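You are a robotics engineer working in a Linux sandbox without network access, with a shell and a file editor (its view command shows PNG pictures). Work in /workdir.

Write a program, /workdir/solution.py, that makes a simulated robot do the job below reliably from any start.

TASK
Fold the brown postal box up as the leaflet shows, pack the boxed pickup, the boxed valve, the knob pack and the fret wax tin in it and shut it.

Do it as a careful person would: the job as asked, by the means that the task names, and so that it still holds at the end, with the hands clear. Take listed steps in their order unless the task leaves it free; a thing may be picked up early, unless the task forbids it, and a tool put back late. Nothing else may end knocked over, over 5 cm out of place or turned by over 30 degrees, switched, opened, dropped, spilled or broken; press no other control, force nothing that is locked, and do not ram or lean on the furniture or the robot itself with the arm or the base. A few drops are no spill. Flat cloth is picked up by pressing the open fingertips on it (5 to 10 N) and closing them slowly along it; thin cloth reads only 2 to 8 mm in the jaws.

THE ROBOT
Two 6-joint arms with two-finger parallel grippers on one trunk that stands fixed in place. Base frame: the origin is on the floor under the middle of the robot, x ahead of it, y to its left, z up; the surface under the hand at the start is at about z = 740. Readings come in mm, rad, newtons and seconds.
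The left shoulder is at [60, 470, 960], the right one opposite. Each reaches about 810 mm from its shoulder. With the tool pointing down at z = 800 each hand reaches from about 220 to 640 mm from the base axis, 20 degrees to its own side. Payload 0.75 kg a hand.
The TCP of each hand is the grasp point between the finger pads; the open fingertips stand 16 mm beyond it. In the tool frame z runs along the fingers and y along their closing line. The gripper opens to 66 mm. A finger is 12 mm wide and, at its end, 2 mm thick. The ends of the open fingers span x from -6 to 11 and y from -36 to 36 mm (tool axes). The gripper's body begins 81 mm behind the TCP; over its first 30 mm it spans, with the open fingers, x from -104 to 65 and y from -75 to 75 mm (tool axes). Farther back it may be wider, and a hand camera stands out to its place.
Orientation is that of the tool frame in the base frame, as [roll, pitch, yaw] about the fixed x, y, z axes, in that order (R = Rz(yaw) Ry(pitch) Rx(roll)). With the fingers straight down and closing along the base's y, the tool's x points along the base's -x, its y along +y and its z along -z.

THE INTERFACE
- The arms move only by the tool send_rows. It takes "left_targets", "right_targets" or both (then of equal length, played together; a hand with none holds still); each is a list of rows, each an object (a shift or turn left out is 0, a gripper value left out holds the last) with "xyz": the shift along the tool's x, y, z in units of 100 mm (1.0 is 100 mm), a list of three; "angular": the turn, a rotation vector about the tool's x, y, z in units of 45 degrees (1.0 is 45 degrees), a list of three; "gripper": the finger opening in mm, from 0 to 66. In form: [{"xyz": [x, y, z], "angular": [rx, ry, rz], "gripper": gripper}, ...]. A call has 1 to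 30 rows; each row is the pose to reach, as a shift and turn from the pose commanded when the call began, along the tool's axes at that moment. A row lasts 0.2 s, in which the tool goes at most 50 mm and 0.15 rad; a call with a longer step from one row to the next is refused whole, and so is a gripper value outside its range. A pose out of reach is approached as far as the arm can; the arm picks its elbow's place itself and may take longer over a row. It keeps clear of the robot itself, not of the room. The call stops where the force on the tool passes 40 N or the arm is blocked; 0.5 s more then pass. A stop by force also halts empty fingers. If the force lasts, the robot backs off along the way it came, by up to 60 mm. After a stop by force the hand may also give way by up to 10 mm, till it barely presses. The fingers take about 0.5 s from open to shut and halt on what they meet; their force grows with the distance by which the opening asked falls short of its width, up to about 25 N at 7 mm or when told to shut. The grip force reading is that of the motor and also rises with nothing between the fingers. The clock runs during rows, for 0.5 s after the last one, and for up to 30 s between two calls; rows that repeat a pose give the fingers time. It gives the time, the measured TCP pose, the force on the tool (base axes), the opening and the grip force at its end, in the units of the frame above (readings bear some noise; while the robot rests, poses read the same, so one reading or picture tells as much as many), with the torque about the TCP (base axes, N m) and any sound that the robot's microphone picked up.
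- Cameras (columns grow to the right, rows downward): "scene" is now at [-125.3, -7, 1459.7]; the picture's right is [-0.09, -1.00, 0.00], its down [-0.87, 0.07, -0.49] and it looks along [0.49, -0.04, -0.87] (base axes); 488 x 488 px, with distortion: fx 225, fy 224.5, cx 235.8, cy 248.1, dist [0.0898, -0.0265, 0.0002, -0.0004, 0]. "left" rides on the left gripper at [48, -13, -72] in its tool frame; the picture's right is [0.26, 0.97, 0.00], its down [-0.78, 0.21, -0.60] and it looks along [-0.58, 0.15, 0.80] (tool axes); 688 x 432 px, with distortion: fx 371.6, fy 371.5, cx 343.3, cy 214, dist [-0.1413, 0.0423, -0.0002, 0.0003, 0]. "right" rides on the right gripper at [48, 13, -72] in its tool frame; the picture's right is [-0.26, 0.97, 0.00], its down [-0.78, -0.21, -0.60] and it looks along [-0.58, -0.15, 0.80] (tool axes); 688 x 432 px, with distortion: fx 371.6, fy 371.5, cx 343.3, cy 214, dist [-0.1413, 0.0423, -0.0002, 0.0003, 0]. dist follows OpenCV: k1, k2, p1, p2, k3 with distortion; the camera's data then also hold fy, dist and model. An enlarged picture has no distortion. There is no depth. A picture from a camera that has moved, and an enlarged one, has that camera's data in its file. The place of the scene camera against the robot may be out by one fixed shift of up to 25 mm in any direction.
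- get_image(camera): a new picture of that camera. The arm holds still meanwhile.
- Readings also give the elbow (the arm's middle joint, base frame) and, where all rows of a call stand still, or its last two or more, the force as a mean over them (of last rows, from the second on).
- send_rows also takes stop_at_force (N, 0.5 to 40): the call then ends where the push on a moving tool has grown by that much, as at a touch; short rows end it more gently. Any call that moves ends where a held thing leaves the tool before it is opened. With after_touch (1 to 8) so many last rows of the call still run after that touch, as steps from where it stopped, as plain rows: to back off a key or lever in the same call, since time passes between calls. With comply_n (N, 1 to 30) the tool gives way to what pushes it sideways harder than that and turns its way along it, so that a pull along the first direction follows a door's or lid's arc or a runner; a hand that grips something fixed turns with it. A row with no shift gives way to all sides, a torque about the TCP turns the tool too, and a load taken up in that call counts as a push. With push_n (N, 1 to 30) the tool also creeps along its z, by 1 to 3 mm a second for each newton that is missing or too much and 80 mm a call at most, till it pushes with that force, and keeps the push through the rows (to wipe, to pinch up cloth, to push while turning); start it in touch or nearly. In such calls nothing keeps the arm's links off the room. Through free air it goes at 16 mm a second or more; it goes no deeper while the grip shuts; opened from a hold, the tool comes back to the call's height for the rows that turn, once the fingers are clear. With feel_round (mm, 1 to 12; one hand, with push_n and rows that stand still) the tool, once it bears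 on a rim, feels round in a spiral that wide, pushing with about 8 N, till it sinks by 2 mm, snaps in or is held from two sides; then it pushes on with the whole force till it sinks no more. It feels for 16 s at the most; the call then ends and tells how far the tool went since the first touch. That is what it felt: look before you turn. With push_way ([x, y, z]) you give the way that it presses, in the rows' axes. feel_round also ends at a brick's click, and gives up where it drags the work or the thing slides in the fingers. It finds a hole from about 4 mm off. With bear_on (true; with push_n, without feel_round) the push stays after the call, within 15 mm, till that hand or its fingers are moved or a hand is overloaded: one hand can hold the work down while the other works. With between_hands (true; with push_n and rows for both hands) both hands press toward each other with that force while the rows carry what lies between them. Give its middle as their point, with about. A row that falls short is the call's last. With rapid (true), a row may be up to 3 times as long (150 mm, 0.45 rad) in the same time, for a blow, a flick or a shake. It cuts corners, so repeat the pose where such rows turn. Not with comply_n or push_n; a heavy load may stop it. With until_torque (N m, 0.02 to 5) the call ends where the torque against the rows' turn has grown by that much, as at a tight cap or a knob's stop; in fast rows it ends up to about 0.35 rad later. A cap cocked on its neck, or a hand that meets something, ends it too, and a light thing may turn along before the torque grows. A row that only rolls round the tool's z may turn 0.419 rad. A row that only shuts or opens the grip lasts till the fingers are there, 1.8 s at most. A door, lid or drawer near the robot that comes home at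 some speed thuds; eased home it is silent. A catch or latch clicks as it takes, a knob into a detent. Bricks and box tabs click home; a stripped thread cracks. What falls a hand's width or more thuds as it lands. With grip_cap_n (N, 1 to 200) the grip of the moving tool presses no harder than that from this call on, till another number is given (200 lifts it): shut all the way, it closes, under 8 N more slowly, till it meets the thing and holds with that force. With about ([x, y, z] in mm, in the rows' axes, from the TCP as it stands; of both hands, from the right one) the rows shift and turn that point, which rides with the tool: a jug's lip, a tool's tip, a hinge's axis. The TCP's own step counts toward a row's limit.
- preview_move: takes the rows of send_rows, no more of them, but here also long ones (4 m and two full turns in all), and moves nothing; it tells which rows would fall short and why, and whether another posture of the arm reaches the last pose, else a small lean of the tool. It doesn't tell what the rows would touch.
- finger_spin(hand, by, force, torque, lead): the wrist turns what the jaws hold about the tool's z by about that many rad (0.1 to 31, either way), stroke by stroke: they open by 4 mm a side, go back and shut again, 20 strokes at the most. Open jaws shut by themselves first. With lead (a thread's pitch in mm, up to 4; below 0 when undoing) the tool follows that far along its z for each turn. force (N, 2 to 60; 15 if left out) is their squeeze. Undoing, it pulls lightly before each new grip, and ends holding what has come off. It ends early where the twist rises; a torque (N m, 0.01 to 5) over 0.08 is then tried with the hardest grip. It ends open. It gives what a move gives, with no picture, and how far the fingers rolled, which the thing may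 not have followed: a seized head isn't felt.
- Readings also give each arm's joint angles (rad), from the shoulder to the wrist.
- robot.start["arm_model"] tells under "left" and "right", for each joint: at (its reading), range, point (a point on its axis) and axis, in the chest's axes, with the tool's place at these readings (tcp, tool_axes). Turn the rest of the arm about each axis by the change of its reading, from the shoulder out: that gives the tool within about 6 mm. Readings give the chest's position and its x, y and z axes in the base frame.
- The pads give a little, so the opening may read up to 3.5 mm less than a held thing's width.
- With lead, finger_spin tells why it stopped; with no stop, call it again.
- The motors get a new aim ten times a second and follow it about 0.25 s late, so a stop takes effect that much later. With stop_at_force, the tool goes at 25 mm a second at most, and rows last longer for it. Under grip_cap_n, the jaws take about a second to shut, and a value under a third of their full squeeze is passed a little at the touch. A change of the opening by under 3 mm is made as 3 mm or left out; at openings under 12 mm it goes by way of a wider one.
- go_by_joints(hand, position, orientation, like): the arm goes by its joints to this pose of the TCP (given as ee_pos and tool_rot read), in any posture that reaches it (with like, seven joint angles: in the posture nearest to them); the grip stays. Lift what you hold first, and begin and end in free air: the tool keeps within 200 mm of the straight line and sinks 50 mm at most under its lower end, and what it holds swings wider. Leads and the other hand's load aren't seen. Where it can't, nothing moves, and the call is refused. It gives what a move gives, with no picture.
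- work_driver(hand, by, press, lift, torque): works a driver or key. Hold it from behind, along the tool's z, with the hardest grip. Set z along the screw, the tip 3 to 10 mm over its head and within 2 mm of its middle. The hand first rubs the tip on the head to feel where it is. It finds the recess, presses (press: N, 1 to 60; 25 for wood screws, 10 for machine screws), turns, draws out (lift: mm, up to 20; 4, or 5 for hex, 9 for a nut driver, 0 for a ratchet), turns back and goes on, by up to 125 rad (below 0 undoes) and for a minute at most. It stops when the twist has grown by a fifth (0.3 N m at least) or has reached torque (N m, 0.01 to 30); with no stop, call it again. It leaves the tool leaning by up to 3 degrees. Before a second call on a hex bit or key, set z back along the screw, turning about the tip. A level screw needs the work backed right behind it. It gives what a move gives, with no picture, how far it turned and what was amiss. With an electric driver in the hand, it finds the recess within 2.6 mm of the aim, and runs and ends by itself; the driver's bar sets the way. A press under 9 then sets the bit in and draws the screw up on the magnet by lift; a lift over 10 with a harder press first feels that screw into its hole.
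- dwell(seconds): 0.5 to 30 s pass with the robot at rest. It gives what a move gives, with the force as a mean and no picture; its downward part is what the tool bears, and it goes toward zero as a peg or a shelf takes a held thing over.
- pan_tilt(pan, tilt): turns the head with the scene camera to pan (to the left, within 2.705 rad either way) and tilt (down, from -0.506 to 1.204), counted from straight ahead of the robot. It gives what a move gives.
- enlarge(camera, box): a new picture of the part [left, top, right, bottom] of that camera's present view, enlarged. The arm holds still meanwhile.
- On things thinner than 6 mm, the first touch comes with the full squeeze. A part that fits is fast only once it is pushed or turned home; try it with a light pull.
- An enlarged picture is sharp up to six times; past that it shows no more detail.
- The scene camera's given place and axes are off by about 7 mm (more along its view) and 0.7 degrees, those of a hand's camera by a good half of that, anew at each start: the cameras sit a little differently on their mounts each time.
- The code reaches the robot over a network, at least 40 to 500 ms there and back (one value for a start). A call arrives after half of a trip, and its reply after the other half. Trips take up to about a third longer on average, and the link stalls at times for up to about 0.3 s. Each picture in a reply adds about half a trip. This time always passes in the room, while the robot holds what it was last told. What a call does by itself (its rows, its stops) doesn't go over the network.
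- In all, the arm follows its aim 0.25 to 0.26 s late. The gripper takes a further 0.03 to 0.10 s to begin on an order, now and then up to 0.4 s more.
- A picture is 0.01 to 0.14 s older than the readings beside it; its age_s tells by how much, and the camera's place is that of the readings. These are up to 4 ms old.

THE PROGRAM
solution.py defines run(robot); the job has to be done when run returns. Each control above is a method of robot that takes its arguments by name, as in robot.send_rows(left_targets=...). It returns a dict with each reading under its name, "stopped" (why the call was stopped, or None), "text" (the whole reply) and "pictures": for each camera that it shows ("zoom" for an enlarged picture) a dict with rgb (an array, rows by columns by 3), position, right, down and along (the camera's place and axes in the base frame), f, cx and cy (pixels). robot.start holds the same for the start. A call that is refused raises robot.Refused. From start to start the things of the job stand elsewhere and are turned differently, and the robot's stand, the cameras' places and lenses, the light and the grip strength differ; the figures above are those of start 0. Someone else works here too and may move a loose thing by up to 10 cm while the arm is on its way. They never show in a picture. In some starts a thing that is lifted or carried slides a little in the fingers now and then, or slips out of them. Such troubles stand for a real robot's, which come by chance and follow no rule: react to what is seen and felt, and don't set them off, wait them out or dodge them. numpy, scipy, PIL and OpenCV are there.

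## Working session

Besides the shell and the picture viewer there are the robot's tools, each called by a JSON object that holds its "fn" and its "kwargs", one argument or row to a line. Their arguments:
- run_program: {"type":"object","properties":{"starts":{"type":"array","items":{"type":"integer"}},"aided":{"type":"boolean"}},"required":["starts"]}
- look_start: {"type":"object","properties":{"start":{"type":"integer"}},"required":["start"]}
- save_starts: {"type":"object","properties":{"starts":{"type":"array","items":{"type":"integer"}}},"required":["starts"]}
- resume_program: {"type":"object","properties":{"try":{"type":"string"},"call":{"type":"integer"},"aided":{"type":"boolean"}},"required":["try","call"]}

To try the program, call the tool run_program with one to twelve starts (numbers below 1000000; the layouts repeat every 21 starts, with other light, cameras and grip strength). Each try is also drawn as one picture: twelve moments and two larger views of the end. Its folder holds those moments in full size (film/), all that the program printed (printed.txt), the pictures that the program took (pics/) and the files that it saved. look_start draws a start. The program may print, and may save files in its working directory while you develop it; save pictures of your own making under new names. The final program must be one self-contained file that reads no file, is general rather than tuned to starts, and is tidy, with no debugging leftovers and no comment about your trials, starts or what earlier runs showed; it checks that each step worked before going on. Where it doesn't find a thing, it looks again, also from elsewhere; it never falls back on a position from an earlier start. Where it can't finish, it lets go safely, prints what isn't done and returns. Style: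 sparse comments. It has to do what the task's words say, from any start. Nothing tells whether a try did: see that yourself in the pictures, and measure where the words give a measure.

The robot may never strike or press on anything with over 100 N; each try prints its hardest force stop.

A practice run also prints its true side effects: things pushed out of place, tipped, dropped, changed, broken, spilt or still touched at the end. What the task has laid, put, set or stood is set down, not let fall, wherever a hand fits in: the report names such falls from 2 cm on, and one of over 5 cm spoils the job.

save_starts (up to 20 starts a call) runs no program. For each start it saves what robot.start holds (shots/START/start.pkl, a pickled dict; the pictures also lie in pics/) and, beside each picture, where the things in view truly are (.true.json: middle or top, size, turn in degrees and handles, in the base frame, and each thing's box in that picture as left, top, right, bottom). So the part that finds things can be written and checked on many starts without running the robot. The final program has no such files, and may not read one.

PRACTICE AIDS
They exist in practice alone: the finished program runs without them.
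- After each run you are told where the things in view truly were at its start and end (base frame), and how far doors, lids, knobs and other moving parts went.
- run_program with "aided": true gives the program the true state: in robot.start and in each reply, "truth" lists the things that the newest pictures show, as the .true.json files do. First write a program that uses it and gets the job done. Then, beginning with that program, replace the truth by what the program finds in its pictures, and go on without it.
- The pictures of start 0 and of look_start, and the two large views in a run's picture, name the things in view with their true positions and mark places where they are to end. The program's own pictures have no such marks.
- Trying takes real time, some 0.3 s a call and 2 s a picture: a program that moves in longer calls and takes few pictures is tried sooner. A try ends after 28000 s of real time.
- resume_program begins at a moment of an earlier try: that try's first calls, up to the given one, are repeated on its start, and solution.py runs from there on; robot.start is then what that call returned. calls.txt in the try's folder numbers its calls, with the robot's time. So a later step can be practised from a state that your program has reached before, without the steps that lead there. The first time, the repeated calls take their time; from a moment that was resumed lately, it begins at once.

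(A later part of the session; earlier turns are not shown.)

```bash
cd /workdir; cat src/p5_fold.py; cat src/dbg0.py src/dbg1.py; cat dev/mk.py dev/sum.py
```

```text
class Job(Packer):
    """The folds, in the leaflet's order."""

    def scoop(self, hand, crease, out, radius, tool, push, top):
        """Lift an edge that lies flat, `radius` from its crease, by pushing on it with the inside of an open finger."""
        other = self.pinned[0]
        pin, gap = self.pose(other), 60

        def ray(angle):
            return out * cosd(angle) + UP * sind(angle)

        start = one_finger(crease + (radius + 6) * out, tool(0), out, gap)
        self.reach(hand, start.but(8 * UP))
        for _ in range(6):
            start, edge = (start.but(p=crease + r * out) for r in (radius + 6, radius))
            firm = pin.but(push=-18 * UP)
            self.move({hand: [start, start.but(push=-4 * UP), edge.but(push=-4 * UP), edge.but(push=-push * out - 4 * UP)],
                       other: [pin, firm, firm, firm.but(push=firm.push + 0.8 * push * out)]}, step=3, hold=1)
            felt = crease + out * ((self.tip(hand) - crease) @ out - radius)
            self.move({hand: [start.but(p=felt + radius * ray(a), R=tool(max(0, a - 7)), push=2 * ray(a + 90) - push * ray(a))
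                              for a in (3, 6, 10, *np.linspace(15, top, 7))]}, step=5, turn=0.06)
            lifted, high = self.opening(hand) > gap + 0.6, self.pose(hand).slack()
            self.move({hand: [high.but(p=felt + (radius + 3) * ray(top)), high.but(p=felt + (radius + 9) * ray(top - 5)),
                              start.but(p=felt + (radius + 12) * ray(top - 18)), start.but(p=felt + (radius + 9) * ray(8))],
                       other: pin}, step=8, turn=0.06)
            if lifted:
                return
            if abs((felt - crease) @ out) < 8:
                crease = felt
        raise Failed('the edge slips off the finger')

    def fold_side(self, sx):
        front, back = self.box.hands
        crease, depth, y = ('side', sx), 22.3, -10 if sx > 0 else 15
        self.pin(back, -72 if sx > 0 else 58, y + 35)
        angle = self.inspect(front, {crease: range(0, 100, 8)})[crease] if crease in self.box.angles else 0
        for _ in range(TRIES):
            self.box = box = self.box.but({crease: angle})
            out = box.d(sx, 0, 0)
            if angle < 12:
                self.scoop(front, box.p(sx * SIDE, y, 0), out, 53, push=9, top=44,
                           tool=lambda a: box.tool(180, 24 + a / 5, 6 - 0.7 * a) if sx < 0 else box.tool(180, 44 - 0.3 * a, 0.7 * a - 3))
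                box = self.see_box({crease: 20})
            R = box.tool(180, 18, 8) if sx < 0 else box.tool(180, 42, -3)

            def at(x, z):
                return one_finger(box.p(sx * (SIDE + x), -50, z), R, out, 60)

            def behind(a):
                return at(42 * cosd(a) + 1.5 * sind(a), 1.5 + 42 * sind(a) - 1.5 * cosd(a))

            way = [at(61, 10)] + [at(53 * cosd(a), 53 * sind(a) - 9.5) for a in (15, 25, 35, 45, 55, 65)] if angle < 65 else [at(38, 42)]
            if angle >= 12:
                self.reach(front, way[0])
            self.move({front: way + [behind(a) for a in (80, 95, 110, 125, 137)]}, step=7, hold=1)
            over = 137
            for _ in range(6):
                over += np.clip(2 * (self.tip(front)[2] - TABLE - depth), -8, 10)
                self.move({front: behind(over)}, step=4, hold=12)
            self.box = box.but({crease: 87})
            self.move({front: [behind(a) for a in (145, 125, 105, 85)] + [at(45, 42)]}, step=12, hold=1)
            angle = self.inspect(front, {crease: range(0, 100, 8)})[crease]
            if angle > 84:
                return
            depth -= 1.2 * (angle > 65)
        raise Failed(f'a side stands at {angle:.0f} degrees')

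    def fold_ear(self, sx, sy):
        hand, other = self.box.hands[::-sy]
        crease, over = ('ear', sx, sy), 152 if sy < 0 else 148
        self.place = TRAY_PLACE
        self.pin(other, 0, 58 if sy < 0 else -50)
        angle = self.inspect(hand, {crease: range(0, 110, 10)})[crease] if crease in self.box.angles else 0
        for _ in range(TRIES):
            self.box = self.box.but({crease: angle})
            box = self.box.but({('side', sx): 85})
            out, R = box.d(sx, 0, 0), box.tool(90 - 90 * sy, 25 if sx < 0 else 38)

            def touch(a, r, z, gap, side, off=0):
                return one_finger(box.spot(crease, {crease: a}, sx * (SIDE + z), sy * (EAR + r), -off), R, side * out, gap)

            if angle < 32:
                way = [touch(-25, 42, 16, 52, 1, 6)] + [touch(a, 42, 16, 48, 1) for a in (-10, 5, 20, 40, 60, 80, 100)]
                self.reach(hand, way[0], 70)
                self.move({hand: way}, step=7, hold=1)
                self.move({hand: [touch(a, 42, 16, 48, 1) for a in (80, 60, 40)] + [touch(22, 46, 16, 56, 1)]}, step=12)
                self.box = self.box.but({crease: 48})
            way = [touch(a, 42, 18, 66, -1) for a in (40, 60, 80, 100, 120, 135, over)]
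            wall = box.spot(('side', sx), {}, sx * (SIDE + 40), 0, 0)
            self.reach(hand, touch(12, 46, 18, 60, -1), 62)
            self.move({hand: way + [touch(over, 42, 18, (wall - way[-1].p) @ out, -1)]}, step=7, hold=1)
            self.wait(15)
            self.box = self.box.but({crease: 88})
            self.move({hand: way[:1:-1] + [touch(70, 44, 20, 66, -1)]}, step=10)
            angle = self.inspect(hand, {crease: range(0, 110, 10)})[crease]
            if angle > 72:
                return
        raise Failed(f'an ear stands at {angle:.0f} degrees')

    def nudge_sides(self):
        """Creases have some play; leave both sides at the upright end of it."""
        front, back = self.box.hands
        self.pin(front, 0, -50)
        for sx in (1, -1):
            R = self.box.tool(0, 25 if sx < 0 else 38)
            way = [one_finger(self.box.p(sx * x, 30, 42), R, self.box.d(sx, 0, 0), 60) for x in (125, 106, 98, 112)]
            self.reach(back, way[0], 75)
            self.move({back: way[1:3]}, step=4, hold=1)
            self.move({back: way[3]})

    def see_front(self):
        doubts = {'front': range(0, 95, 6), 'inner': range(0, 125, 10), 'top': range(0, 95, 10)}
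        angles = self.inspect(self.box.hands[0], doubts, y=-130)
        return [angles[crease] for crease in doubts]

    def crease_inner_wall(self, angles):
        """Lift the front edge and break its creases between the fingers, so that it rolls when it is pushed."""
        front, _ = self.box.hands
        box = self.box
        out = box.d(0, -1, 0)
        if box.spot('inner', {}, 0, -193, 0)[2] < TABLE + 8:
            self.scoop(front, box.p(0, -138, 0), out, 55.4, lambda a: box.tool(-90, 5, min(a, 25) - 8), push=8, top=52)
            box = self.see_box({'front': 2, 'top': 10, 'inner': 10})

        def spot(wall, roll, r, z=0):
            return box.spot('inner', {'front': wall, 'top': roll / 2, 'inner': roll / 2}, 0, -ROLL - r, z)

        def held(wall, roll, gap=0, r=36):
            R = box.tool(-90, 8, wall + roll - 90)
            return Pose(spot(wall, roll, r, 0 if gap else CARD / 2), R, gap, (2, np.sign(R[:, 1] @ out) * gap / 2, 16))

        if sum(angles) < 45:
            blade = one_finger(box.p(0, -200, 2), box.tool(-90, 0, -42), out, 60)
            self.reach(front, blade.but(box.d(0, -4, 12)), 40)
            self.move({front: [blade, blade.but(p=box.p(0, -186, 2))]}, step=5)
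            lift = (3, 14, 47), (12, 18, 43), (25, 22, 42), (40, 28, 42), (55, 33, 42), (70, 36, 42), (82, 38, 42)
            self.box, taken = box.but({'front': 35}), held(84, 31)
            self.move({front: [blade.but(p=spot(*stage)) for stage in lift] + [held(84, 31, 50, 42), held(84, 31, 14)]}, step=8)
        else:
            taken = held(angles[0], sum(angles[1:]))
            self.reach(front, taken.but(-50 * taken.R[:, 2], grip=44), 130)
            self.move({front: taken.but(grip=44)}, step=8)
        self.move({front: taken}, hold=4)
        self.check_pinch(front)
        self.move({front: [held(60, 60), held(35, 95), held(8, 127)]}, step=6, hold=1)
        self.box = box.but(SPRUNG)
        self.wait(12)
        self.move({front: [held(18, 100), held(28, 76)]}, step=8)
        self.move({front: self.pose(front).but(grip=30)}, hold=2)

    def check_pinch(self, hand):
        if not 0.7 < self.opening(hand) < 6:
            raise Failed('the card is not between the fingers')

    def roll_front(self):
        """Raise the front wall with one finger while the other rolls the inner wall over the ears."""
        front, _ = self.box.hands
        box = self.box
        inward = box.d(0, 1, 0)

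        def under(wall):
            return one_finger(box.spot('front', {'front': wall}, 60, -FRONT - 50, 0), box.tool(-90, -9, -55), -inward, 45)

        def astride(wall, top, inner, tilt):
            p = box.spot('inner', {'front': wall, 'top': top, 'inner': inner}, 60, -177.4, 0)
            _, y, z = box.local(p)
            gap = ((y + FRONT) * sind(wall) + z * cosd(wall) + CARD / 2) / sind(wall + tilt)
            return one_finger(p, box.tool(-90, -9, -tilt), inward, gap)

        self.reach(front, under(25).but(-42 * inward))
        self.move({front: [under(a) for a in (25, 38, 50, 62, 74, 82, 87)]}, step=7, hold=1)
        for stages in ([(87, 8, 62, 40), (87, 10, 82, 28)], [(87, 15, 105, 16)], [(87, 22, 122, 8)], [(88, 36, 126, 6)],
                       [(89, 55, 118, 6)]):
            self.move({front: [astride(*stage) for stage in stages]}, step=6, hold=1)
            if self.opening(front) > self.pose(front).grip + 9 or np.linalg.norm(self.tip(front) - self.pose(front).p) > 20:
                raise Failed('the inner wall is caught')

    def seat_front(self):
        """Pinch the double wall and press on its top till the tabs click into the floor."""
        front, back = self.box.hands
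        box = self.see_box(TRAY)
        self.box = box.but(SPRUNG)
        clamp = Pose(box.p(60, -78, 24), box.tool(-90, -9, -6), 6, (2, 0, 16))
        self.move({front: clamp}, hold=4)
        R = box.tool(-90, 0, 68)
        press = Pose(box.p(-47, -75, 58), R, 0, (2, -6.6 * np.sign(R[2, 1]), 6))
        self.heard.clear()
        self.move({back: self.rise(back, 73) + [press.but(box.d(0, 55, 50)), press.but(20 * UP)]})
        for force in (25, 28, 30):
            self.move({back: press.but(5 * UP)}, step=5, hold=1)
            for part in (0.2, 0.5, 0.75, 1):
                self.move({back: press.but(-2 * UP, push=-part * force * UP)}, step=3, hold=2)
            self.move({back: [press, press.but(30 * UP)]}, hold=2)
            if self.heard.count('click') >= 2:
                break
        self.move({front: clamp.but(grip=40)}, hold=3)
        self.move({back: press.but(box.d(0, 80, 60))})
        self.park(back)
        self.box = box.but(TRAY) if 'click' in self.heard else self.box

    def fold_front(self):
        self.pin(self.box.hands[1], 0, 60)
        angles = self.see_front() if 'inner' in self.box.angles else [0, 0, 0]
        if sum(angles[1:]) < 55:
            self.crease_inner_wall(angles)
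            self.see_front()
        self.roll_front()
        self.seat_front()
        if self.see_front()[0] < 84 or 'click' not in self.heard:
            raise Failed('the tabs have not clicked home')
        self.box, self.locked = self.box.but(TRAY), tuple(TRAY)

    def see_lid(self, expected=None):
        return self.see_box(expected, {'back': range(0, 95, 5), 'lid': range(0, 30, 5), 'flap': range(0, 100, 10)})

    def raise_back(self):
        front, back = self.box.hands
        if 'flap' not in self.box.angles:
            self.clear_way()
        elif self.see_lid().angles['back'] > 25:
            return
        self.pin(front, 0, -10, tilt=-20)
        box = self.box
        out = box.d(0, 1, 0)
        if box.spot('flap', {}, 0, 332, 0)[2] < TABLE + 8:
            self.scoop(back, box.p(0, FLAP, 0), out, 44.6, lambda a: box.tool(-90, 5, 8 - min(a, 25)), push=7, top=52)
            box = self.see_box({'flap': 20})

        def lift(wall, lid, r, tilt):
            p = box.spot('flap', {'back': wall, 'lid': lid, 'flap': 15}, 0, FLAP + r, 0)
            return one_finger(p, box.tool(-90, 0, tilt), out, 60)

        blade = one_finger(box.p(0, 338, 2), box.tool(-90, 0, 42), out, 60)
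        self.reach(back, blade.but(box.d(0, 4, 12)), 40)
        self.move({back: [blade, blade.but(p=box.p(0, 320, 2))]}, step=5)
        self.box = box.but({'back': 43, 'lid': 5})
        self.move({back: [lift(*stage) for stage in ((2, 2, 27, 42), (8, 6, 20, 42), (20, 10, 12, 42), (35, 12, 5, 40),
                                                     (50, 13, 0, 36), (65, 14, 0, 30), (80, 15, 0, 24), (90, 17, 0, 20))]}, step=10)
        self.wait(8)
        self.move({back: [lift(75, 12, 0, 26), lift(55, 8, 0, 36), lift(38, 4, 10, 42)]}, step=15)
        self.move({back: self.pose(back).but(box.d(0, 55, 60))})
        if self.see_lid().angles['back'] < 25:
            raise Failed('the back wall has not come up')

    def fold_wing(self, sx):
        """Take a wing's end between the fingers and roll it over, in the air."""
        front, back = self.box.hands
        self.pin(front, 0, -10, tilt=-20)
        box, crease, slant = self.box, ('wing', sx), 17 if sx > 0 else 11
        rest, work, angle = box.angles['back'], 45 if sx > 0 else 42, box.angles.get(crease, 0)

        def held(wall, wing, gap=0, away=0, slant=slant):
            R, t = box.but({'back': wall, crease: wing}).placed()[crease]
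            axes = tool_axes(R @ (-sx * sind(slant), -cosd(slant), 0), R @ (-cosd(slant), sx * sind(slant), 0))
            return pinch(R @ (sx * 128, 258 + away, CARD / 2) + t, axes, gap)

        self.move({back: [held(rest, angle, 56, 100, 0), held(rest, angle, 56, 40)]})
        self.move({back: held(rest, angle, 56)}, step=8)
        self.move({back: held(rest, angle)}, hold=4)
        self.box = box.but({crease: angle})
        self.check_pinch(back)
        self.move({back: [held(work, a) for a in np.linspace(angle, 147, 9)]}, step=8, turn=0.12, hold=1)
        self.wait(15)
        self.box = box.but({crease: 87})
        self.move({back: [held(work, a) for a in (130, 110, 92)] + [held(rest, 92)]}, step=8, turn=0.12)
        self.move({back: [held(rest, 92, 24, away) for away in (0, 0, 40, 100)]}, step=12)
        self.see_lid()

    def fold_flap(self):
        """Take the flap between the fingers and fold it while laying the lid back, which opens the box for packing."""
        front, back = self.box.hands
        self.pin(front, 0, -10, tilt=-20)
        box = self.box
        now = np.array([box.angles[crease] for crease in ('back', 'lid', 'flap')])

        def held(angles, gap=0, r=36):
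            p = box.spot('flap', dict(zip(('back', 'lid', 'flap'), angles)), -15, FLAP + r)
            return pinch(p, box.tool(-90, 0, 90 - sum(angles)), gap)

        self.move({back: held(now, 50, 75)})
        self.move({back: held(now, 50)}, step=8)
        self.move({back: held(now)}, hold=4)
        self.check_pinch(back)
        self.move({back: [held(angles) for angles in np.linspace(now, (0, 0, 131), 5)[1:]]}, step=10, hold=1)
        self.wait(15)
        self.box = box.but({'back': 0, 'lid': 0, 'flap': 78})
        self.move({back: [held((0, 0, a)) for a in (115, 98, 82)] + [held((0, 0, 82), 24, r) for r in (36, 36, 110)]}, step=10)
        self.inspect(back, {'flap': range(0, 120, 10)}, y=300)
        self.locked += 'flap', ('wing', -1), ('wing', 1)

    def shut(self):
        front, back = self.box.hands
        if self.box.angles['back'] > 10 and self.lid_gap() < 8:
            return
        self.pin(front, -55, -78, z=56, tilt=-56, force=12)
        box, pin = self.box, self.pose(front)
        out, flap = box.d(0, 1, 0), box.angles['flap']

        def held(wall, gap=0, r=36):
            p = box.spot('flap', {'back': wall, 'lid': 0}, 0, FLAP + r)
            return pinch(p, box.tool(-90, 0, 90 - flap - wall), gap)

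        def push(wall, lid, r=138, tilt=45, off=0):
            return one_finger(box.spot('lid', {'back': wall, 'lid': lid}, 8, LID + r, -off), box.tool(-90, 0, tilt), out, 66)

        def tuck(y, z):
            return Pose(box.p(-45, y, z), pin.R, 0, (2, 2 * np.sign(pin.R[2, 1]), 16))

        if box.angles['back'] < 10:
            self.reach(back, held(0, 40, 70))
            self.move({back: held(0, 40)}, step=8)
            self.move({back: held(0)}, hold=4)
            self.check_pinch(back)
            self.move({back: [held(wall) for wall in (12, 25, 37, 48)]}, step=12, hold=6)
            self.box = box.but({'back': 18})
            self.move({back: [held(34), held(18), held(18, 30), held(18, 30), held(18, 30, 80)]}, step=12)
        blade = push(0, 0, 195, off=-6)
        self.reach(back, blade, 136)
        self.move({back: push(0, 0, 135, off=-6)}, step=8)
        self.box = box.but({'back': 55, 'lid': 25})
        self.move({back: [push(*stage) for stage in ((10, 0, 135), (25, 3, 135), (40, 5), (55, 7), (70, 10), (82, 13), (90, 18),
                                                     (91, 28), (91, 38), (91, 48), (91, 56))]}, step=10, hold=1)
        self.move({front: [pin.slack(), pin.slack(box.d(0, -3, 4)), tuck(-105, 78)]}, step=8)
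        self.pinned = None
        for lid, y, z in ((66, -92, 88), (67, -78, 86), (68, -66, 83), (73, -66, 74), (78, -68, 65)):
            self.move({front: tuck(y, z), back: push(91, lid, tilt=42)}, step=4, hold=1)
        self.move({front: [tuck(-85, 67), tuck(-130, 80)]}, step=8)
        self.move({back: push(91, 85, tilt=39)}, step=8, hold=1)
        self.box = box.but({'back': 89, 'lid': 92, 'flap': 88, ('wing', -1): 88, ('wing', 1): 88})
        for force in (3, 6):
            self.move({back: push(91, 90, tilt=39).but(push=-force * UP)}, step=3, hold=3)
        self.wait(15)
        self.move({back: [push(90, lid, tilt=39) for lid in (86, 78, 65)]}, step=4, hold=3)
        self.aside()
        self.wait(10)
        if self.lid_gap() > 8:
            raise Failed('the lid has come up again')

    def lid_gap(self):
        angles = self.see_box(doubts={'lid': range(0, 100, 5), 'back': range(0, 95, 5)}).angles
        return 180 - angles['back'] - angles['lid']

    def steps(self):
        signs = (1, -1)
        return [('find the box and calibrate', self.prepare),
                ('make room', self.clear_way),
                *[('fold a side up', partial(self.fold_side, sx)) for sx in signs],
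                *[('fold an ear in', partial(self.fold_ear, -sx * sy, sy)) for sy in (-1, 1) for sx in signs],
                ('set the sides upright', self.nudge_sides),
                ('roll the front wall over', self.fold_front),
                ('raise the back wall', self.raise_back),
                *[('fold a wing in', partial(self.fold_wing, sx)) for sx in signs],
                ('fold the flap in', self.fold_flap),
                *[(f'pack the {name}', partial(self.pack, name)) for name in self.items],
                ('shut the lid', self.shut)]

    def attempt(self, name, step):
        for _ in range(TRIES):
            try:
                step()
                return True
            except Failed as trouble:
                print(f'{name}: {trouble}')
            try:
                self.withdraw()
            except Failed as trouble:
                print(f'drawing back: {trouble}')
        return False


def run(robot):
    job = Job(robot)
    steps = job.steps()
    for done, (name, step) in enumerate(steps):
        if not job.attempt(name, step):
            print('Not done:', ', '.join(name for name, _ in steps[done:]))
            return
    print('The box is folded, packed and shut.')
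SHORT={'left side':'Ls','right side':'Rs','left front ear':'Lfe','right front ear':'Rfe','left back ear':'Lbe','right back ear':'Rbe','front wall':'fw','wall top':'wt','inner wall':'iw','back wall':'bw','lid':'lid','left lid wing':'Lw','right lid wing':'Rw','lid flap':'fl'}
def truth(r): return {t['name'].replace('brown postal box ',''):t for t in r.get('truth',[])}
def true_box(th):
    b=th['brown postal box']; loc={'left side':(-96.6,0),'right side':(96.6,0),'front wall':(0,-81.6),'back wall':(0,81.7)}
    if all(abs(th[k]['now'])<2 for k in('back wall','lid') if k in th): loc.update({'lid':(0,134.7),'lid flap':(0,287.5),'left lid wing':(-91.8,211.4),'right lid wing':(91.8,211.4)})
    A=np.array([(0,0)]+[v for k,v in loc.items() if k in th]); Z=np.array([b['centre'][:2]]+[th[k]['pivot'][:2] for k in loc if k in th])
    a,z=(A-A.mean(0))@[1,1j],(Z-Z.mean(0))@[1,1j]; yaw=np.angle((z*a.conj()).sum()) if len(A)>1 else np.radians(b['yaw']); s=1 if np.cos(yaw)>0 else -1
    names={'front wall':'front','wall top':'top','inner wall':'inner','back wall':'back','lid':'lid','lid flap':'flap'}
    for n,sx in (('left',-s),('right',s)): names.update({n+' side':('side',sx),n+' lid wing':('wing',sx),n+' front ear':('ear',sx,-1),n+' back ear':('ear',sx,1)})
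    return Box('box',blank(),(BROWN,),(MAT,),Z.mean(0)-rot([0,0,yaw])[:2,:2]@A.mean(0),yaw,{v:th[k]['now'] for k,v in names.items() if k in th})
def nm(k): return k if isinstance(k,str) else k[0][0]+''.join('-+'[s>0] for s in k[1:])
# ---- debug layer
import sys,pickle,lzma,base64,time,traceback
np.set_printoptions(precision=1,suppress=True,linewidth=190)
class D: n=0; log=open('log.txt','w'); snaps={}; pics=0; T={}
def say(*a):
    print(D.n,*a,file=D.log); D.log.flush()
def where(depth=2,k=2):
    f=sys._getframe(depth); names=[]
    while f and len(names)<k and f.f_code.co_name not in('<module>','attempt','run'):
        if f.f_code.co_name[0] not in '_<': names.append(f'{f.f_code.co_name}:{f.f_lineno}')
        f=f.f_back
    return '<'.join(names)
def _call(s,name,f=Rig.call,**kw):
    try: r=f(s,name,**kw)
    except Failed as e: say('REFUSED',name,e); raise
    D.n+=1
    if name in('get_image','enlarge'): D.T=truth(r)
    if r.get('stopped'): say('STOPPED',r['stopped'],where(2,4))
    h=re.findall('heard:.*',r['text'])
    if h: say('HEARD',h,where(2,4))
    return r
Rig.call=_call
def _move(s,ways,f=Rig.move,**kw):
    f(s,ways,**kw); o=[]
    for h in ways:
        e=(s.tip(h)-s.pose(h).p)@s.box.R
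        if s.pose(h).p[2]<TABLE+200 or np.linalg.norm(e)>6: o.append(f"{h[0]} {s.box.local(s.pose(h).p).round()} e{e} g{s.opening(h):.1f}/{s.pose(h).grip:.0f} F{(np.array(s.last[h+'_ft_force'])@s.box.R).round()}")
    if o: say('  m',where(),*o)
Rig.move=_move
def angs(a,o=None): return ' '.join(f"{nm(k)}={v:.0f}"+(f"({o[k]:.0f})" if o and k in o and abs(o[k]-v)>1.5 else '') for k,v in a.items() if k not in D.job.locked)
def _see(s,*a,f=Bench.see_box,**kw):
    b=f(s,*a,**kw); t=true_box(D.T) if 'brown postal box' in D.T else None
    extra={k:v for k,v in t.angles.items() if k not in b.angles and abs(v)>4} if t else {}
    say('SEE',where(),b.xy,f'{np.degrees(b.yaw):.1f}',f'err{b.xy-t.xy} {np.degrees((b.yaw-t.yaw+np.pi)%(2*np.pi)-np.pi):.1f}' if t else '',angs(b.angles,t.angles if t else None),('| '+angs(extra)) if extra else '')
    return b
Bench.see_box=_see
def _find(s,view,name,within=900,f=Packer.find):
    i=f(s,view,name,within); t=D.T.get(name)
    say('FIND',where(),name,None if i is None else f'{i.xy} {np.degrees(i.yaw)%180:.0f}',f"true {np.array(t['centre'])} {t['yaw']%180:.0f}" if t else '')
    return i
Packer.find=_find
def dump(j):
    return dict(n=D.n,arms={h:(a.errors,a.q,a.lead,a.command,vars(a.pose)) for h,a in j.arms.items()},model=j.arms['left'].model,models={h:a.model for h,a in j.arms.items()},chest=j.arms['left'].chest,
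        se=j.scene_errors,box=(j.box.xy,j.box.yaw,dict(j.box.angles)),items={n:(i.xy,i.yaw) for n,i in j.items.items()},packed=list(j.packed),locked=j.locked,pinned=j.pinned,
        head=None if j.headroom is None else np.minimum(j.headroom,60).astype(np.uint8),mat=j.mat,scene=j.scene and {k:v for k,v in j.scene.picture.items() if k!='rgb'},
        extra={k:copy.deepcopy(v) for k,v in vars(j).items() if k not in('robot','last','arms','scene','scene_errors','box','items','packed','locked','pinned','headroom','mat')})
def load(robot,s):
    robot.start.setdefault('arm_model',s['models']); robot.start.setdefault('chest position',s['chest'])
    j=Job(robot); D.n=s['n']
    for h,(e,q,lead,cmd,pose) in s['arms'].items():
        a=j.arms[h]; a.calibrate(e); a.q,a.lead,a.command,a.pose=q,lead,cmd,Pose(**pose)
    j.scene_errors=s['se']; j.box=j.box.but(s['box'][2],xy=s['box'][0],yaw=s['box'][1]); j.items={n:j.items[n].but(xy=v[0],yaw=v[1]) for n,v in s['items'].items()}
    j.packed,j.locked,j.pinned,j.mat=s['packed'],s['locked'],s['pinned'],s['mat']; j.headroom=s['head'].astype(np.float32)
    j.scene=View(dict(s['scene'],rgb=np.zeros((488,488,3),np.uint8))); vars(j).update(s['extra']); return j
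def run(robot):
    j=D.job=load(robot,pickle.loads(lzma.decompress(base64.b64decode(RES)))) if RES else Job(robot); steps=j.steps()
    for k,(name,step) in enumerate(steps):
        if k<FIRST: continue
        D.snaps[k]=lzma.compress(pickle.dumps(dump(j))); pickle.dump(D.snaps,open('snaps.pkl','wb'))
        if k>LAST: break
        say('==== STEP',k,name,f"t={j.last['t']:.0f} cpu={time.process_time():.0f}")
        def logged(step=step):
            try: step()
            except Failed as e: say('FAILED',e,'|',' '.join(f'{x.name}:{x.lineno}' for x in traceback.extract_tb(e.__traceback__)[1:] if x.name[0]!='_')); raise
        if not j.attempt(name,logged): print('GAVE UP at',k,name); break
    else: print('ALL DONE')
    say('END',f"t={j.last['t']:.0f}")
    if LAST<18 or TRIES_END: j.overlook(np.vstack(j.box.corners())+0); say('truth',angs(true_box(D.T).angles) if 'brown postal box' in D.T else '')
"""mk.py [final] | mk.py LAST [run step]: build solution.py"""
import sys,glob,pickle,lzma,base64
src=''.join(open(f).read() for f in sorted(glob.glob('/workdir/src/p[0-9]*.py')))
a=sys.argv[1:]
if a and a[0]!='final':
    res,first=None,0
    if len(a)>1:
        first=int(a[2]); z=pickle.load(open(glob.glob(f'/workdir/runs/{a[1]}*/snaps.pkl')[0],'rb'))[first]; res=base64.b64encode(z); print('call',pickle.loads(lzma.decompress(z))['n'])
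    src+=open('/workdir/src/dbg0.py').read()+open('/workdir/src/dbg1.py').read()+f'FIRST={first}; LAST={a[0]}; TRIES_END=True\nRES={res!r}\n'
open('/workdir/solution.py','w').write(src); compile(src,'s','exec')
"""sum.py RUN: one line per step that matters"""
import sys,glob,re
for d in sorted(glob.glob(f'/workdir/runs/{sys.argv[1]}_*')):
    L=open(d+'/log.txt').read().split('\n'); print('##',d.split('/')[-1]); k=None; out=[]; last=''
    for l in L:
        m=re.match(r'(\d+) ==== STEP (\d+)',l)
        if m or ' END ' in l:
            if k is not None and 2<=k<=13 or k==18:
                key={2:'s\\+',3:'s-',4:'e\\+-',5:'e--',6:'e-\\+',7:'e\\+\\+',8:'zz',9:'s\\+|s-|front|top',10:'back|lid',11:'w\\+',12:'w-',13:'flap|w\\+|w-',18:'back|lid|flap'}[k]
                out.append(' '.join(re.findall(rf'(?<= )(?:{key})=\S+',last.split('|')[0]))+(f' x{sc}' if sc>1 else '')+(f' D{dr}' if dr else ''))
            if m: k=int(m[2]); sc=dr=0
        if ' SEE ' in l: last=l
        if re.search(r'  m scoop:\d+<.* r .* l |  m scoop:\d+<.* l .* r ',l): sc+=0.5
        if re.search(r'SEE drag',l): dr+=1
        if re.search('FAILED|STOPPED|REFUSED|thud',l): print('  ',k,l[:230])
    print('  ','; '.join(o for o in out if o),L[-3][:30] if len(L)>3 else '')
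```

```bash
cd /workdir/runs; ls -d 043*; awk '/==== STEP 9/,/==== STEP 10/' 043_start24/log.txt | cut -c1-230 | head -70
```

```text
043_start24
043_start27
043_start29
277 ==== STEP 9 roll the front wall over t=590 cpu=27
278   m reach:719<park:745 l [ -7. 210. 130.] e[ 0.1 -0.2 -0.3] g60.0/60 F[ 6. -5. -2.]
279   m reach:720<park:745 l [ -7. 210. 130.] e[-0.5  0.2 -0.9] g60.0/60 F[ 5. -4. -3.]
280   m reach:719<park:745 r [  -0. -210.  130.] e[ 1.1 -0.1 -0.2] g0.0/0 F[ 7.  4. -2.]
281   m reach:720<park:745 r [  -0. -210.  130.] e[ 1.1 -0.8 -0.4] g0.0/0 F[ 6.  4. -1.]
282 SEE square_up:817<pin:793 [405.2 -31.7] -0.9 err[ 3.3 -2.1] -0.3 s+=87 s-=83 e+-=92(94) e--=90 e-+=89 e++=90 
283   m reach:719<pin:796 l [  0.  70. 100.] e[-0.7  0.   0.1] g0.0/0 F[-6.  6.  3.]
284   m reach:720<pin:796 l [ 0. 70. 24.] e[-1.4 -0.4 -0.8] g0.0/0 F[-6.  5.  3.]
285 SEE pin:797<fold_front:1268 [405.1 -31.6] -0.9 err[ 3.  -1.8] -0.3 s+=87 s-=84(90) e+-=92(94) e--=90 e-+=89 e++=91(89) 
286   m pin:798<fold_front:1268 l [ 0. 60. 11.] e[-0.7  0.5 -1.1] g0.0/0 F[-5.  6.  4.]
287   m pin:799<fold_front:1268 l [ 0. 60.  3.] e[ 0.7 -0.7 -0.8] g0.0/0 F[-1.  2. 11.]
288 SEE pin:801<fold_front:1268 [405.6 -31.9] -0.9 err[ 3.3 -2.1] -0.3 s+=87 s-=85(90) e+-=92(94) e--=90 e-+=89 e++=91(89) 
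289   m reach:719<scoop:1079 r [   0. -199.  100.] e[ 0.5 -1.9 -0.8] g59.4/60 F[-6. -4.  0.]
290   m reach:720<scoop:1079 r [   0. -199.    8.] e[-0.4  0.1  0.2] g59.4/60 F[1. 1. 3.]
291   m scoop:1083<crease_inner_wall:1188 r [   0. -193.    0.] e[-0.5  0.   0.8] g60.9/60 F[ -6. -13.   9.] l [-0. 60.  3.] e[ 0.7 -0.9 -1.2] g0.0/0 F[-2.  9. 20.]
292   m scoop:1086<crease_inner_wall:1188 r [  -0. -172.   44.] e[-0.1 -0.6 -0.8] g62.1/60 F[ -8. -17.   8.]
293   m scoop:1089<crease_inner_wall:1188 r [  -0. -202.    9.] e[-0.   0.2  0.1] g59.4/60 F[2. 3. 4.] l [-0. 60.  3.] e[ 1.2 -1.6 -0.4] g0.0/0 F[-3.  3. 13.]
294 SEE crease_inner_wall:1189<fold_front:1271 [406.3 -32.6] -0.8 err[ 3.5 -2.2] -0.3 s+=87 s-=86(90) e+-=93 e--=90 e-+=89 e++=92(89) front=-0 top=7(5) inner=9(11) 
295   m reach:719<crease_inner_wall:1200 r [   0. -204.   40.] e[ 0.   1.1 -0.1] g59.4/60 F[2. 2. 2.]
296   m reach:720<crease_inner_wall:1200 r [   0. -204.   14.] e[-0.2 -0.7  0.5] g59.4/60 F[-5. -1.  3.]
297   m crease_inner_wall:1201<fold_front:1271 r [  -0. -186.    2.] e[ 1.5 -1.3 -0.5] g59.4/60 F[-6. -5.  4.]
299   m crease_inner_wall:1204<fold_front:1271 r [ -0. -75.  88.] e[ 1.2 -1.2  0.3] g14.1/14 F[ 7. 11. -1.]
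300   m crease_inner_wall:1209<fold_front:1271 r [ -0. -74.  87.] e[ 1.8 -1.2 -0.7] g1.8/0 F[ 9. 11.  0.]
301   m crease_inner_wall:1211<fold_front:1271 r [   0. -116.   36.] e[ 2.1 -3.9  1.8] g1.8/0 F[ -8. -17.   7.]
303   m crease_inner_wall:1214<fold_front:1271 r [   0. -124.   61.] e[ 2.3 -2.2  0.2] g1.8/0 F[8. 8. 0.]
304   m crease_inner_wall:1215<fold_front:1271 r [   0. -124.   61.] e[ 0.1 -2.4 -0.9] g30.0/30 F[ 6.  7. -2.]
305   m reach:719<inspect:783 r [  -0. -130.  170.] e[-0.4 -0.2 -0.3] g65.7/66 F[-2. -2. -4.]
306   m reach:720<inspect:783 r [  -0. -130.  170.] e[-0.1  0.3  0.9] g65.7/66 F[-3. -1. -4.]
308 SEE inspect:784<see_front:1179 [406.6 -32.7] -0.8 err[ 3.2 -1.9] -0.2 s+=87 s-=90 e+-=92(94) e--=90 e-+=89 e++=93(89) front=31 top=11(8) inner=60(62) 
309   m reach:719<roll_front:1236 r [  60. -170.  100.] e[-0.3 -0.1 -1.8] g45.9/45 F[2. 1. 3.]
310   m reach:720<roll_front:1236 r [  60. -170.   21.] e[-0.4 -0.6 -1. ] g45.9/45 F[-7. -1.  4.]
311   m roll_front:1237<fold_front:1273 r [ 60. -86.  51.] e[ 0.6 -3.  -3.6] g45.9/45 F[-7. -7.  3.]
312   m roll_front:1240<fold_front:1273 r [ 60. -48.  63.] e[ 0.9 -1.5 -1.7] g43.2/43 F[-7. -6.  2.]
313   m roll_front:1240<fold_front:1273 r [ 60. -50.  46.] e[0.4 0.9 0.3] g36.6/36 F[-8. -8.  4.]
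314 STOPPED stopped in row 3 (right hand): the held thing left the tool; the commanded pose is now the measured one move:255<roll_front:1240<fold_front:1273<logged:1518
316 FAILED stopped in row 3 (right hand): the held thing left the tool; the commanded pose is now the measured one | fold_front:1273 roll_front:1240 move:259
317   m withdraw:754 l [ -0.  94. 130.] e[ 1.7  1.7 -2.4] g9.9/10 F[-1.  0. -5.]
318   m withdraw:754 r [ 69. -66. 130.] e[ 0.3 -1.3 -3.3] g38.1/38 F[-1. -0. -5.]
319   m reach:719<park:745 l [ -8. 211. 130.] e[-0.8 -1.1  0.1] g9.9/10 F[ 7. -7. -2.]
320   m reach:720<park:745 l [ -8. 211. 130.] e[-1.6  1.3 -1.3] g9.9/10 F[ 6. -6. -3.]
321   m reach:719<park:745 r [  -2. -209.  130.] e[0.9 0.6 0.8] g38.1/38 F[ 7.  5. -2.]
322   m reach:720<park:745 r [  -2. -209.  130.] e[ 1.6 -1.   0.1] g38.1/38 F[ 7.  5. -2.]
323 SEE square_up:817<pin:793 [412.2 -26. ] 0.9 err[ 3.2 -2.4] -0.3 s+=87 s-=92 e+-=89 e--=90 e-+=89 e++=90 front=49 top=18(8) inner=64(73) 
324   m reach:719<pin:796 l [ -0.  70. 100.] e[-1.  -0.  -0.8] g0.0/0 F[-6.  5.  3.]
325   m reach:720<pin:796 l [-0. 70. 24.] e[-3.3 -0.2 -1.1] g0.0/0 F[-5.  5.  3.]
326 SEE pin:797<fold_front:1268 [412.1 -26. ] 0.9 err[ 2.8 -2.4] -0.5 s+=87 s-=93(90) e+-=88 e--=90 e-+=89 e++=89 front=49 top=18(8) inner=64(73) 
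327   m pin:798<fold_front:1268 l [ 0. 60. 11.] e[-1.5  0.9 -1.3] g0.0/0 F[-6.  6.  3.]
328   m pin:799<fold_front:1268 l [ 0. 60.  3.] e[-0.6 -0.7 -1. ] g0.0/0 F[-7.  6. 16.]
329 SEE pin:801<fold_front:1268 [412.2 -26.3] 0.9 err[ 3.1 -2.5] -0.4 s+=87 s-=95(90) e+-=88 e--=90 e-+=89 e++=89 front=49 top=18(8) inner=64(73) 
330   m reach:719<inspect:783 r [  -0. -130.  170.] e[-0.6 -0.8 -2.3] g64.2/66 F[-7. -7. -2.]
331   m reach:720<inspect:783 r [  -0. -130.  170.] e[-0.7 -0.4 -3. ] g64.2/66 F[-7. -7. -0.]
333 SEE inspect:784<see_front:1179 [412.7 -26.7] 0.9 err[ 3.1 -2.4] -0.2 s+=87 s-=96(90) e+-=88 e--=90 e-+=89 e++=90 front=48(50) top=19(8) inner=63(73) 
334   m reach:719<roll_front:1236 r [  60. -170.  100.] e[-0.   0.1 -1.7] g46.2/45 F[3. 1. 2.]
335   m reach:720<roll_front:1236 r [  60. -170.   21.] e[-0.3 -1.4 -2.2] g46.2/45 F[-7. -2.  3.]
336   m roll_front:1237<fold_front:1273 r [ 60. -86.  51.] e[ 1.4 -3.9 -4.7] g46.2/45 F[-9. -7.  4.]
337   m roll_front:1240<fold_front:1273 r [ 60. -48.  63.] e[ 1.4 -1.6 -0.5] g43.5/43 F[-9. -7.  2.]
338   m roll_front:1240<fold_front:1273 r [ 60. -50.  46.] e[ 1.5 -0.9  0.1] g36.0/36 F[-8. -7.  4.]
339 STOPPED stopped in row 3 (right hand): the held thing left the tool; the commanded pose is now the measured one move:255<roll_front:1240<fold_front:1273<logged:1518
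341 FAILED stopped in row 3 (right hand): the held thing left the tool; the commanded pose is now the measured one | fold_front:1273 roll_front:1240 move:259
342   m withdraw:754 l [ -1.  93. 130.] e[ 0.1  0.9 -1.8] g9.9/10 F[-1.  0. -5.]
343   m withdraw:754 r [ 68. -66. 130.] e[ 0.6 -0.3 -2.3] g36.3/36 F[-1. -1. -4.]
344   m reach:719<park:745 l [ -7. 205. 130.] e[ 0.  -0.2 -0.6] g9.9/10 F[ 8. -6. -3.]
345   m reach:720<park:745 l [ -7. 205. 130.] e[ 0.1  0.7 -1.1] g9.9/10 F[ 7. -5. -3.]
346   m reach:719<park:745 r [ -14. -215.  130.] e[1.  0.7 0.9] g36.3/36 F[ 7.  3. -2.]
347   m reach:720<park:745 r [ -14. -215.  130.] e[0.7 0.7 1. ] g36.3/36 F[ 7.  4. -2.]
348 SEE square_up:817<pin:793 [418.7 -23.3] 1.7 err[ 2.7 -2.6] -0.5 s+=87 s-=98 e+-=89 e--=90 e-+=89 e++=89 front=49 top=20(8) inner=63(74) 
349   m swing:723<aside:732 l [-11. 202. 130.] e[-0.6  2.2 -0.9] g9.9/10 F[ 7. -3. -2.]
351   m swing:723<aside:732 r [ -23. -218.  130.] e[ 0.7 -0.2  1.3] g36.3/36 F[ 6.  3. -2.]
354 SEE clear_way:1031<square_up:820 [418.9 -23.2] 1.7 err[ 2.9 -2.5] -0.4 s+=87 s-=99 e+-=88 e--=90 e-+=89 e++=89 front=49 top=20(8) inner=63(74) 
354 FIND clear_way:1032<square_up:820 boxed pickup [ 533.7 -540.8] 117 true [ 532. -537.  752.] 117
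```

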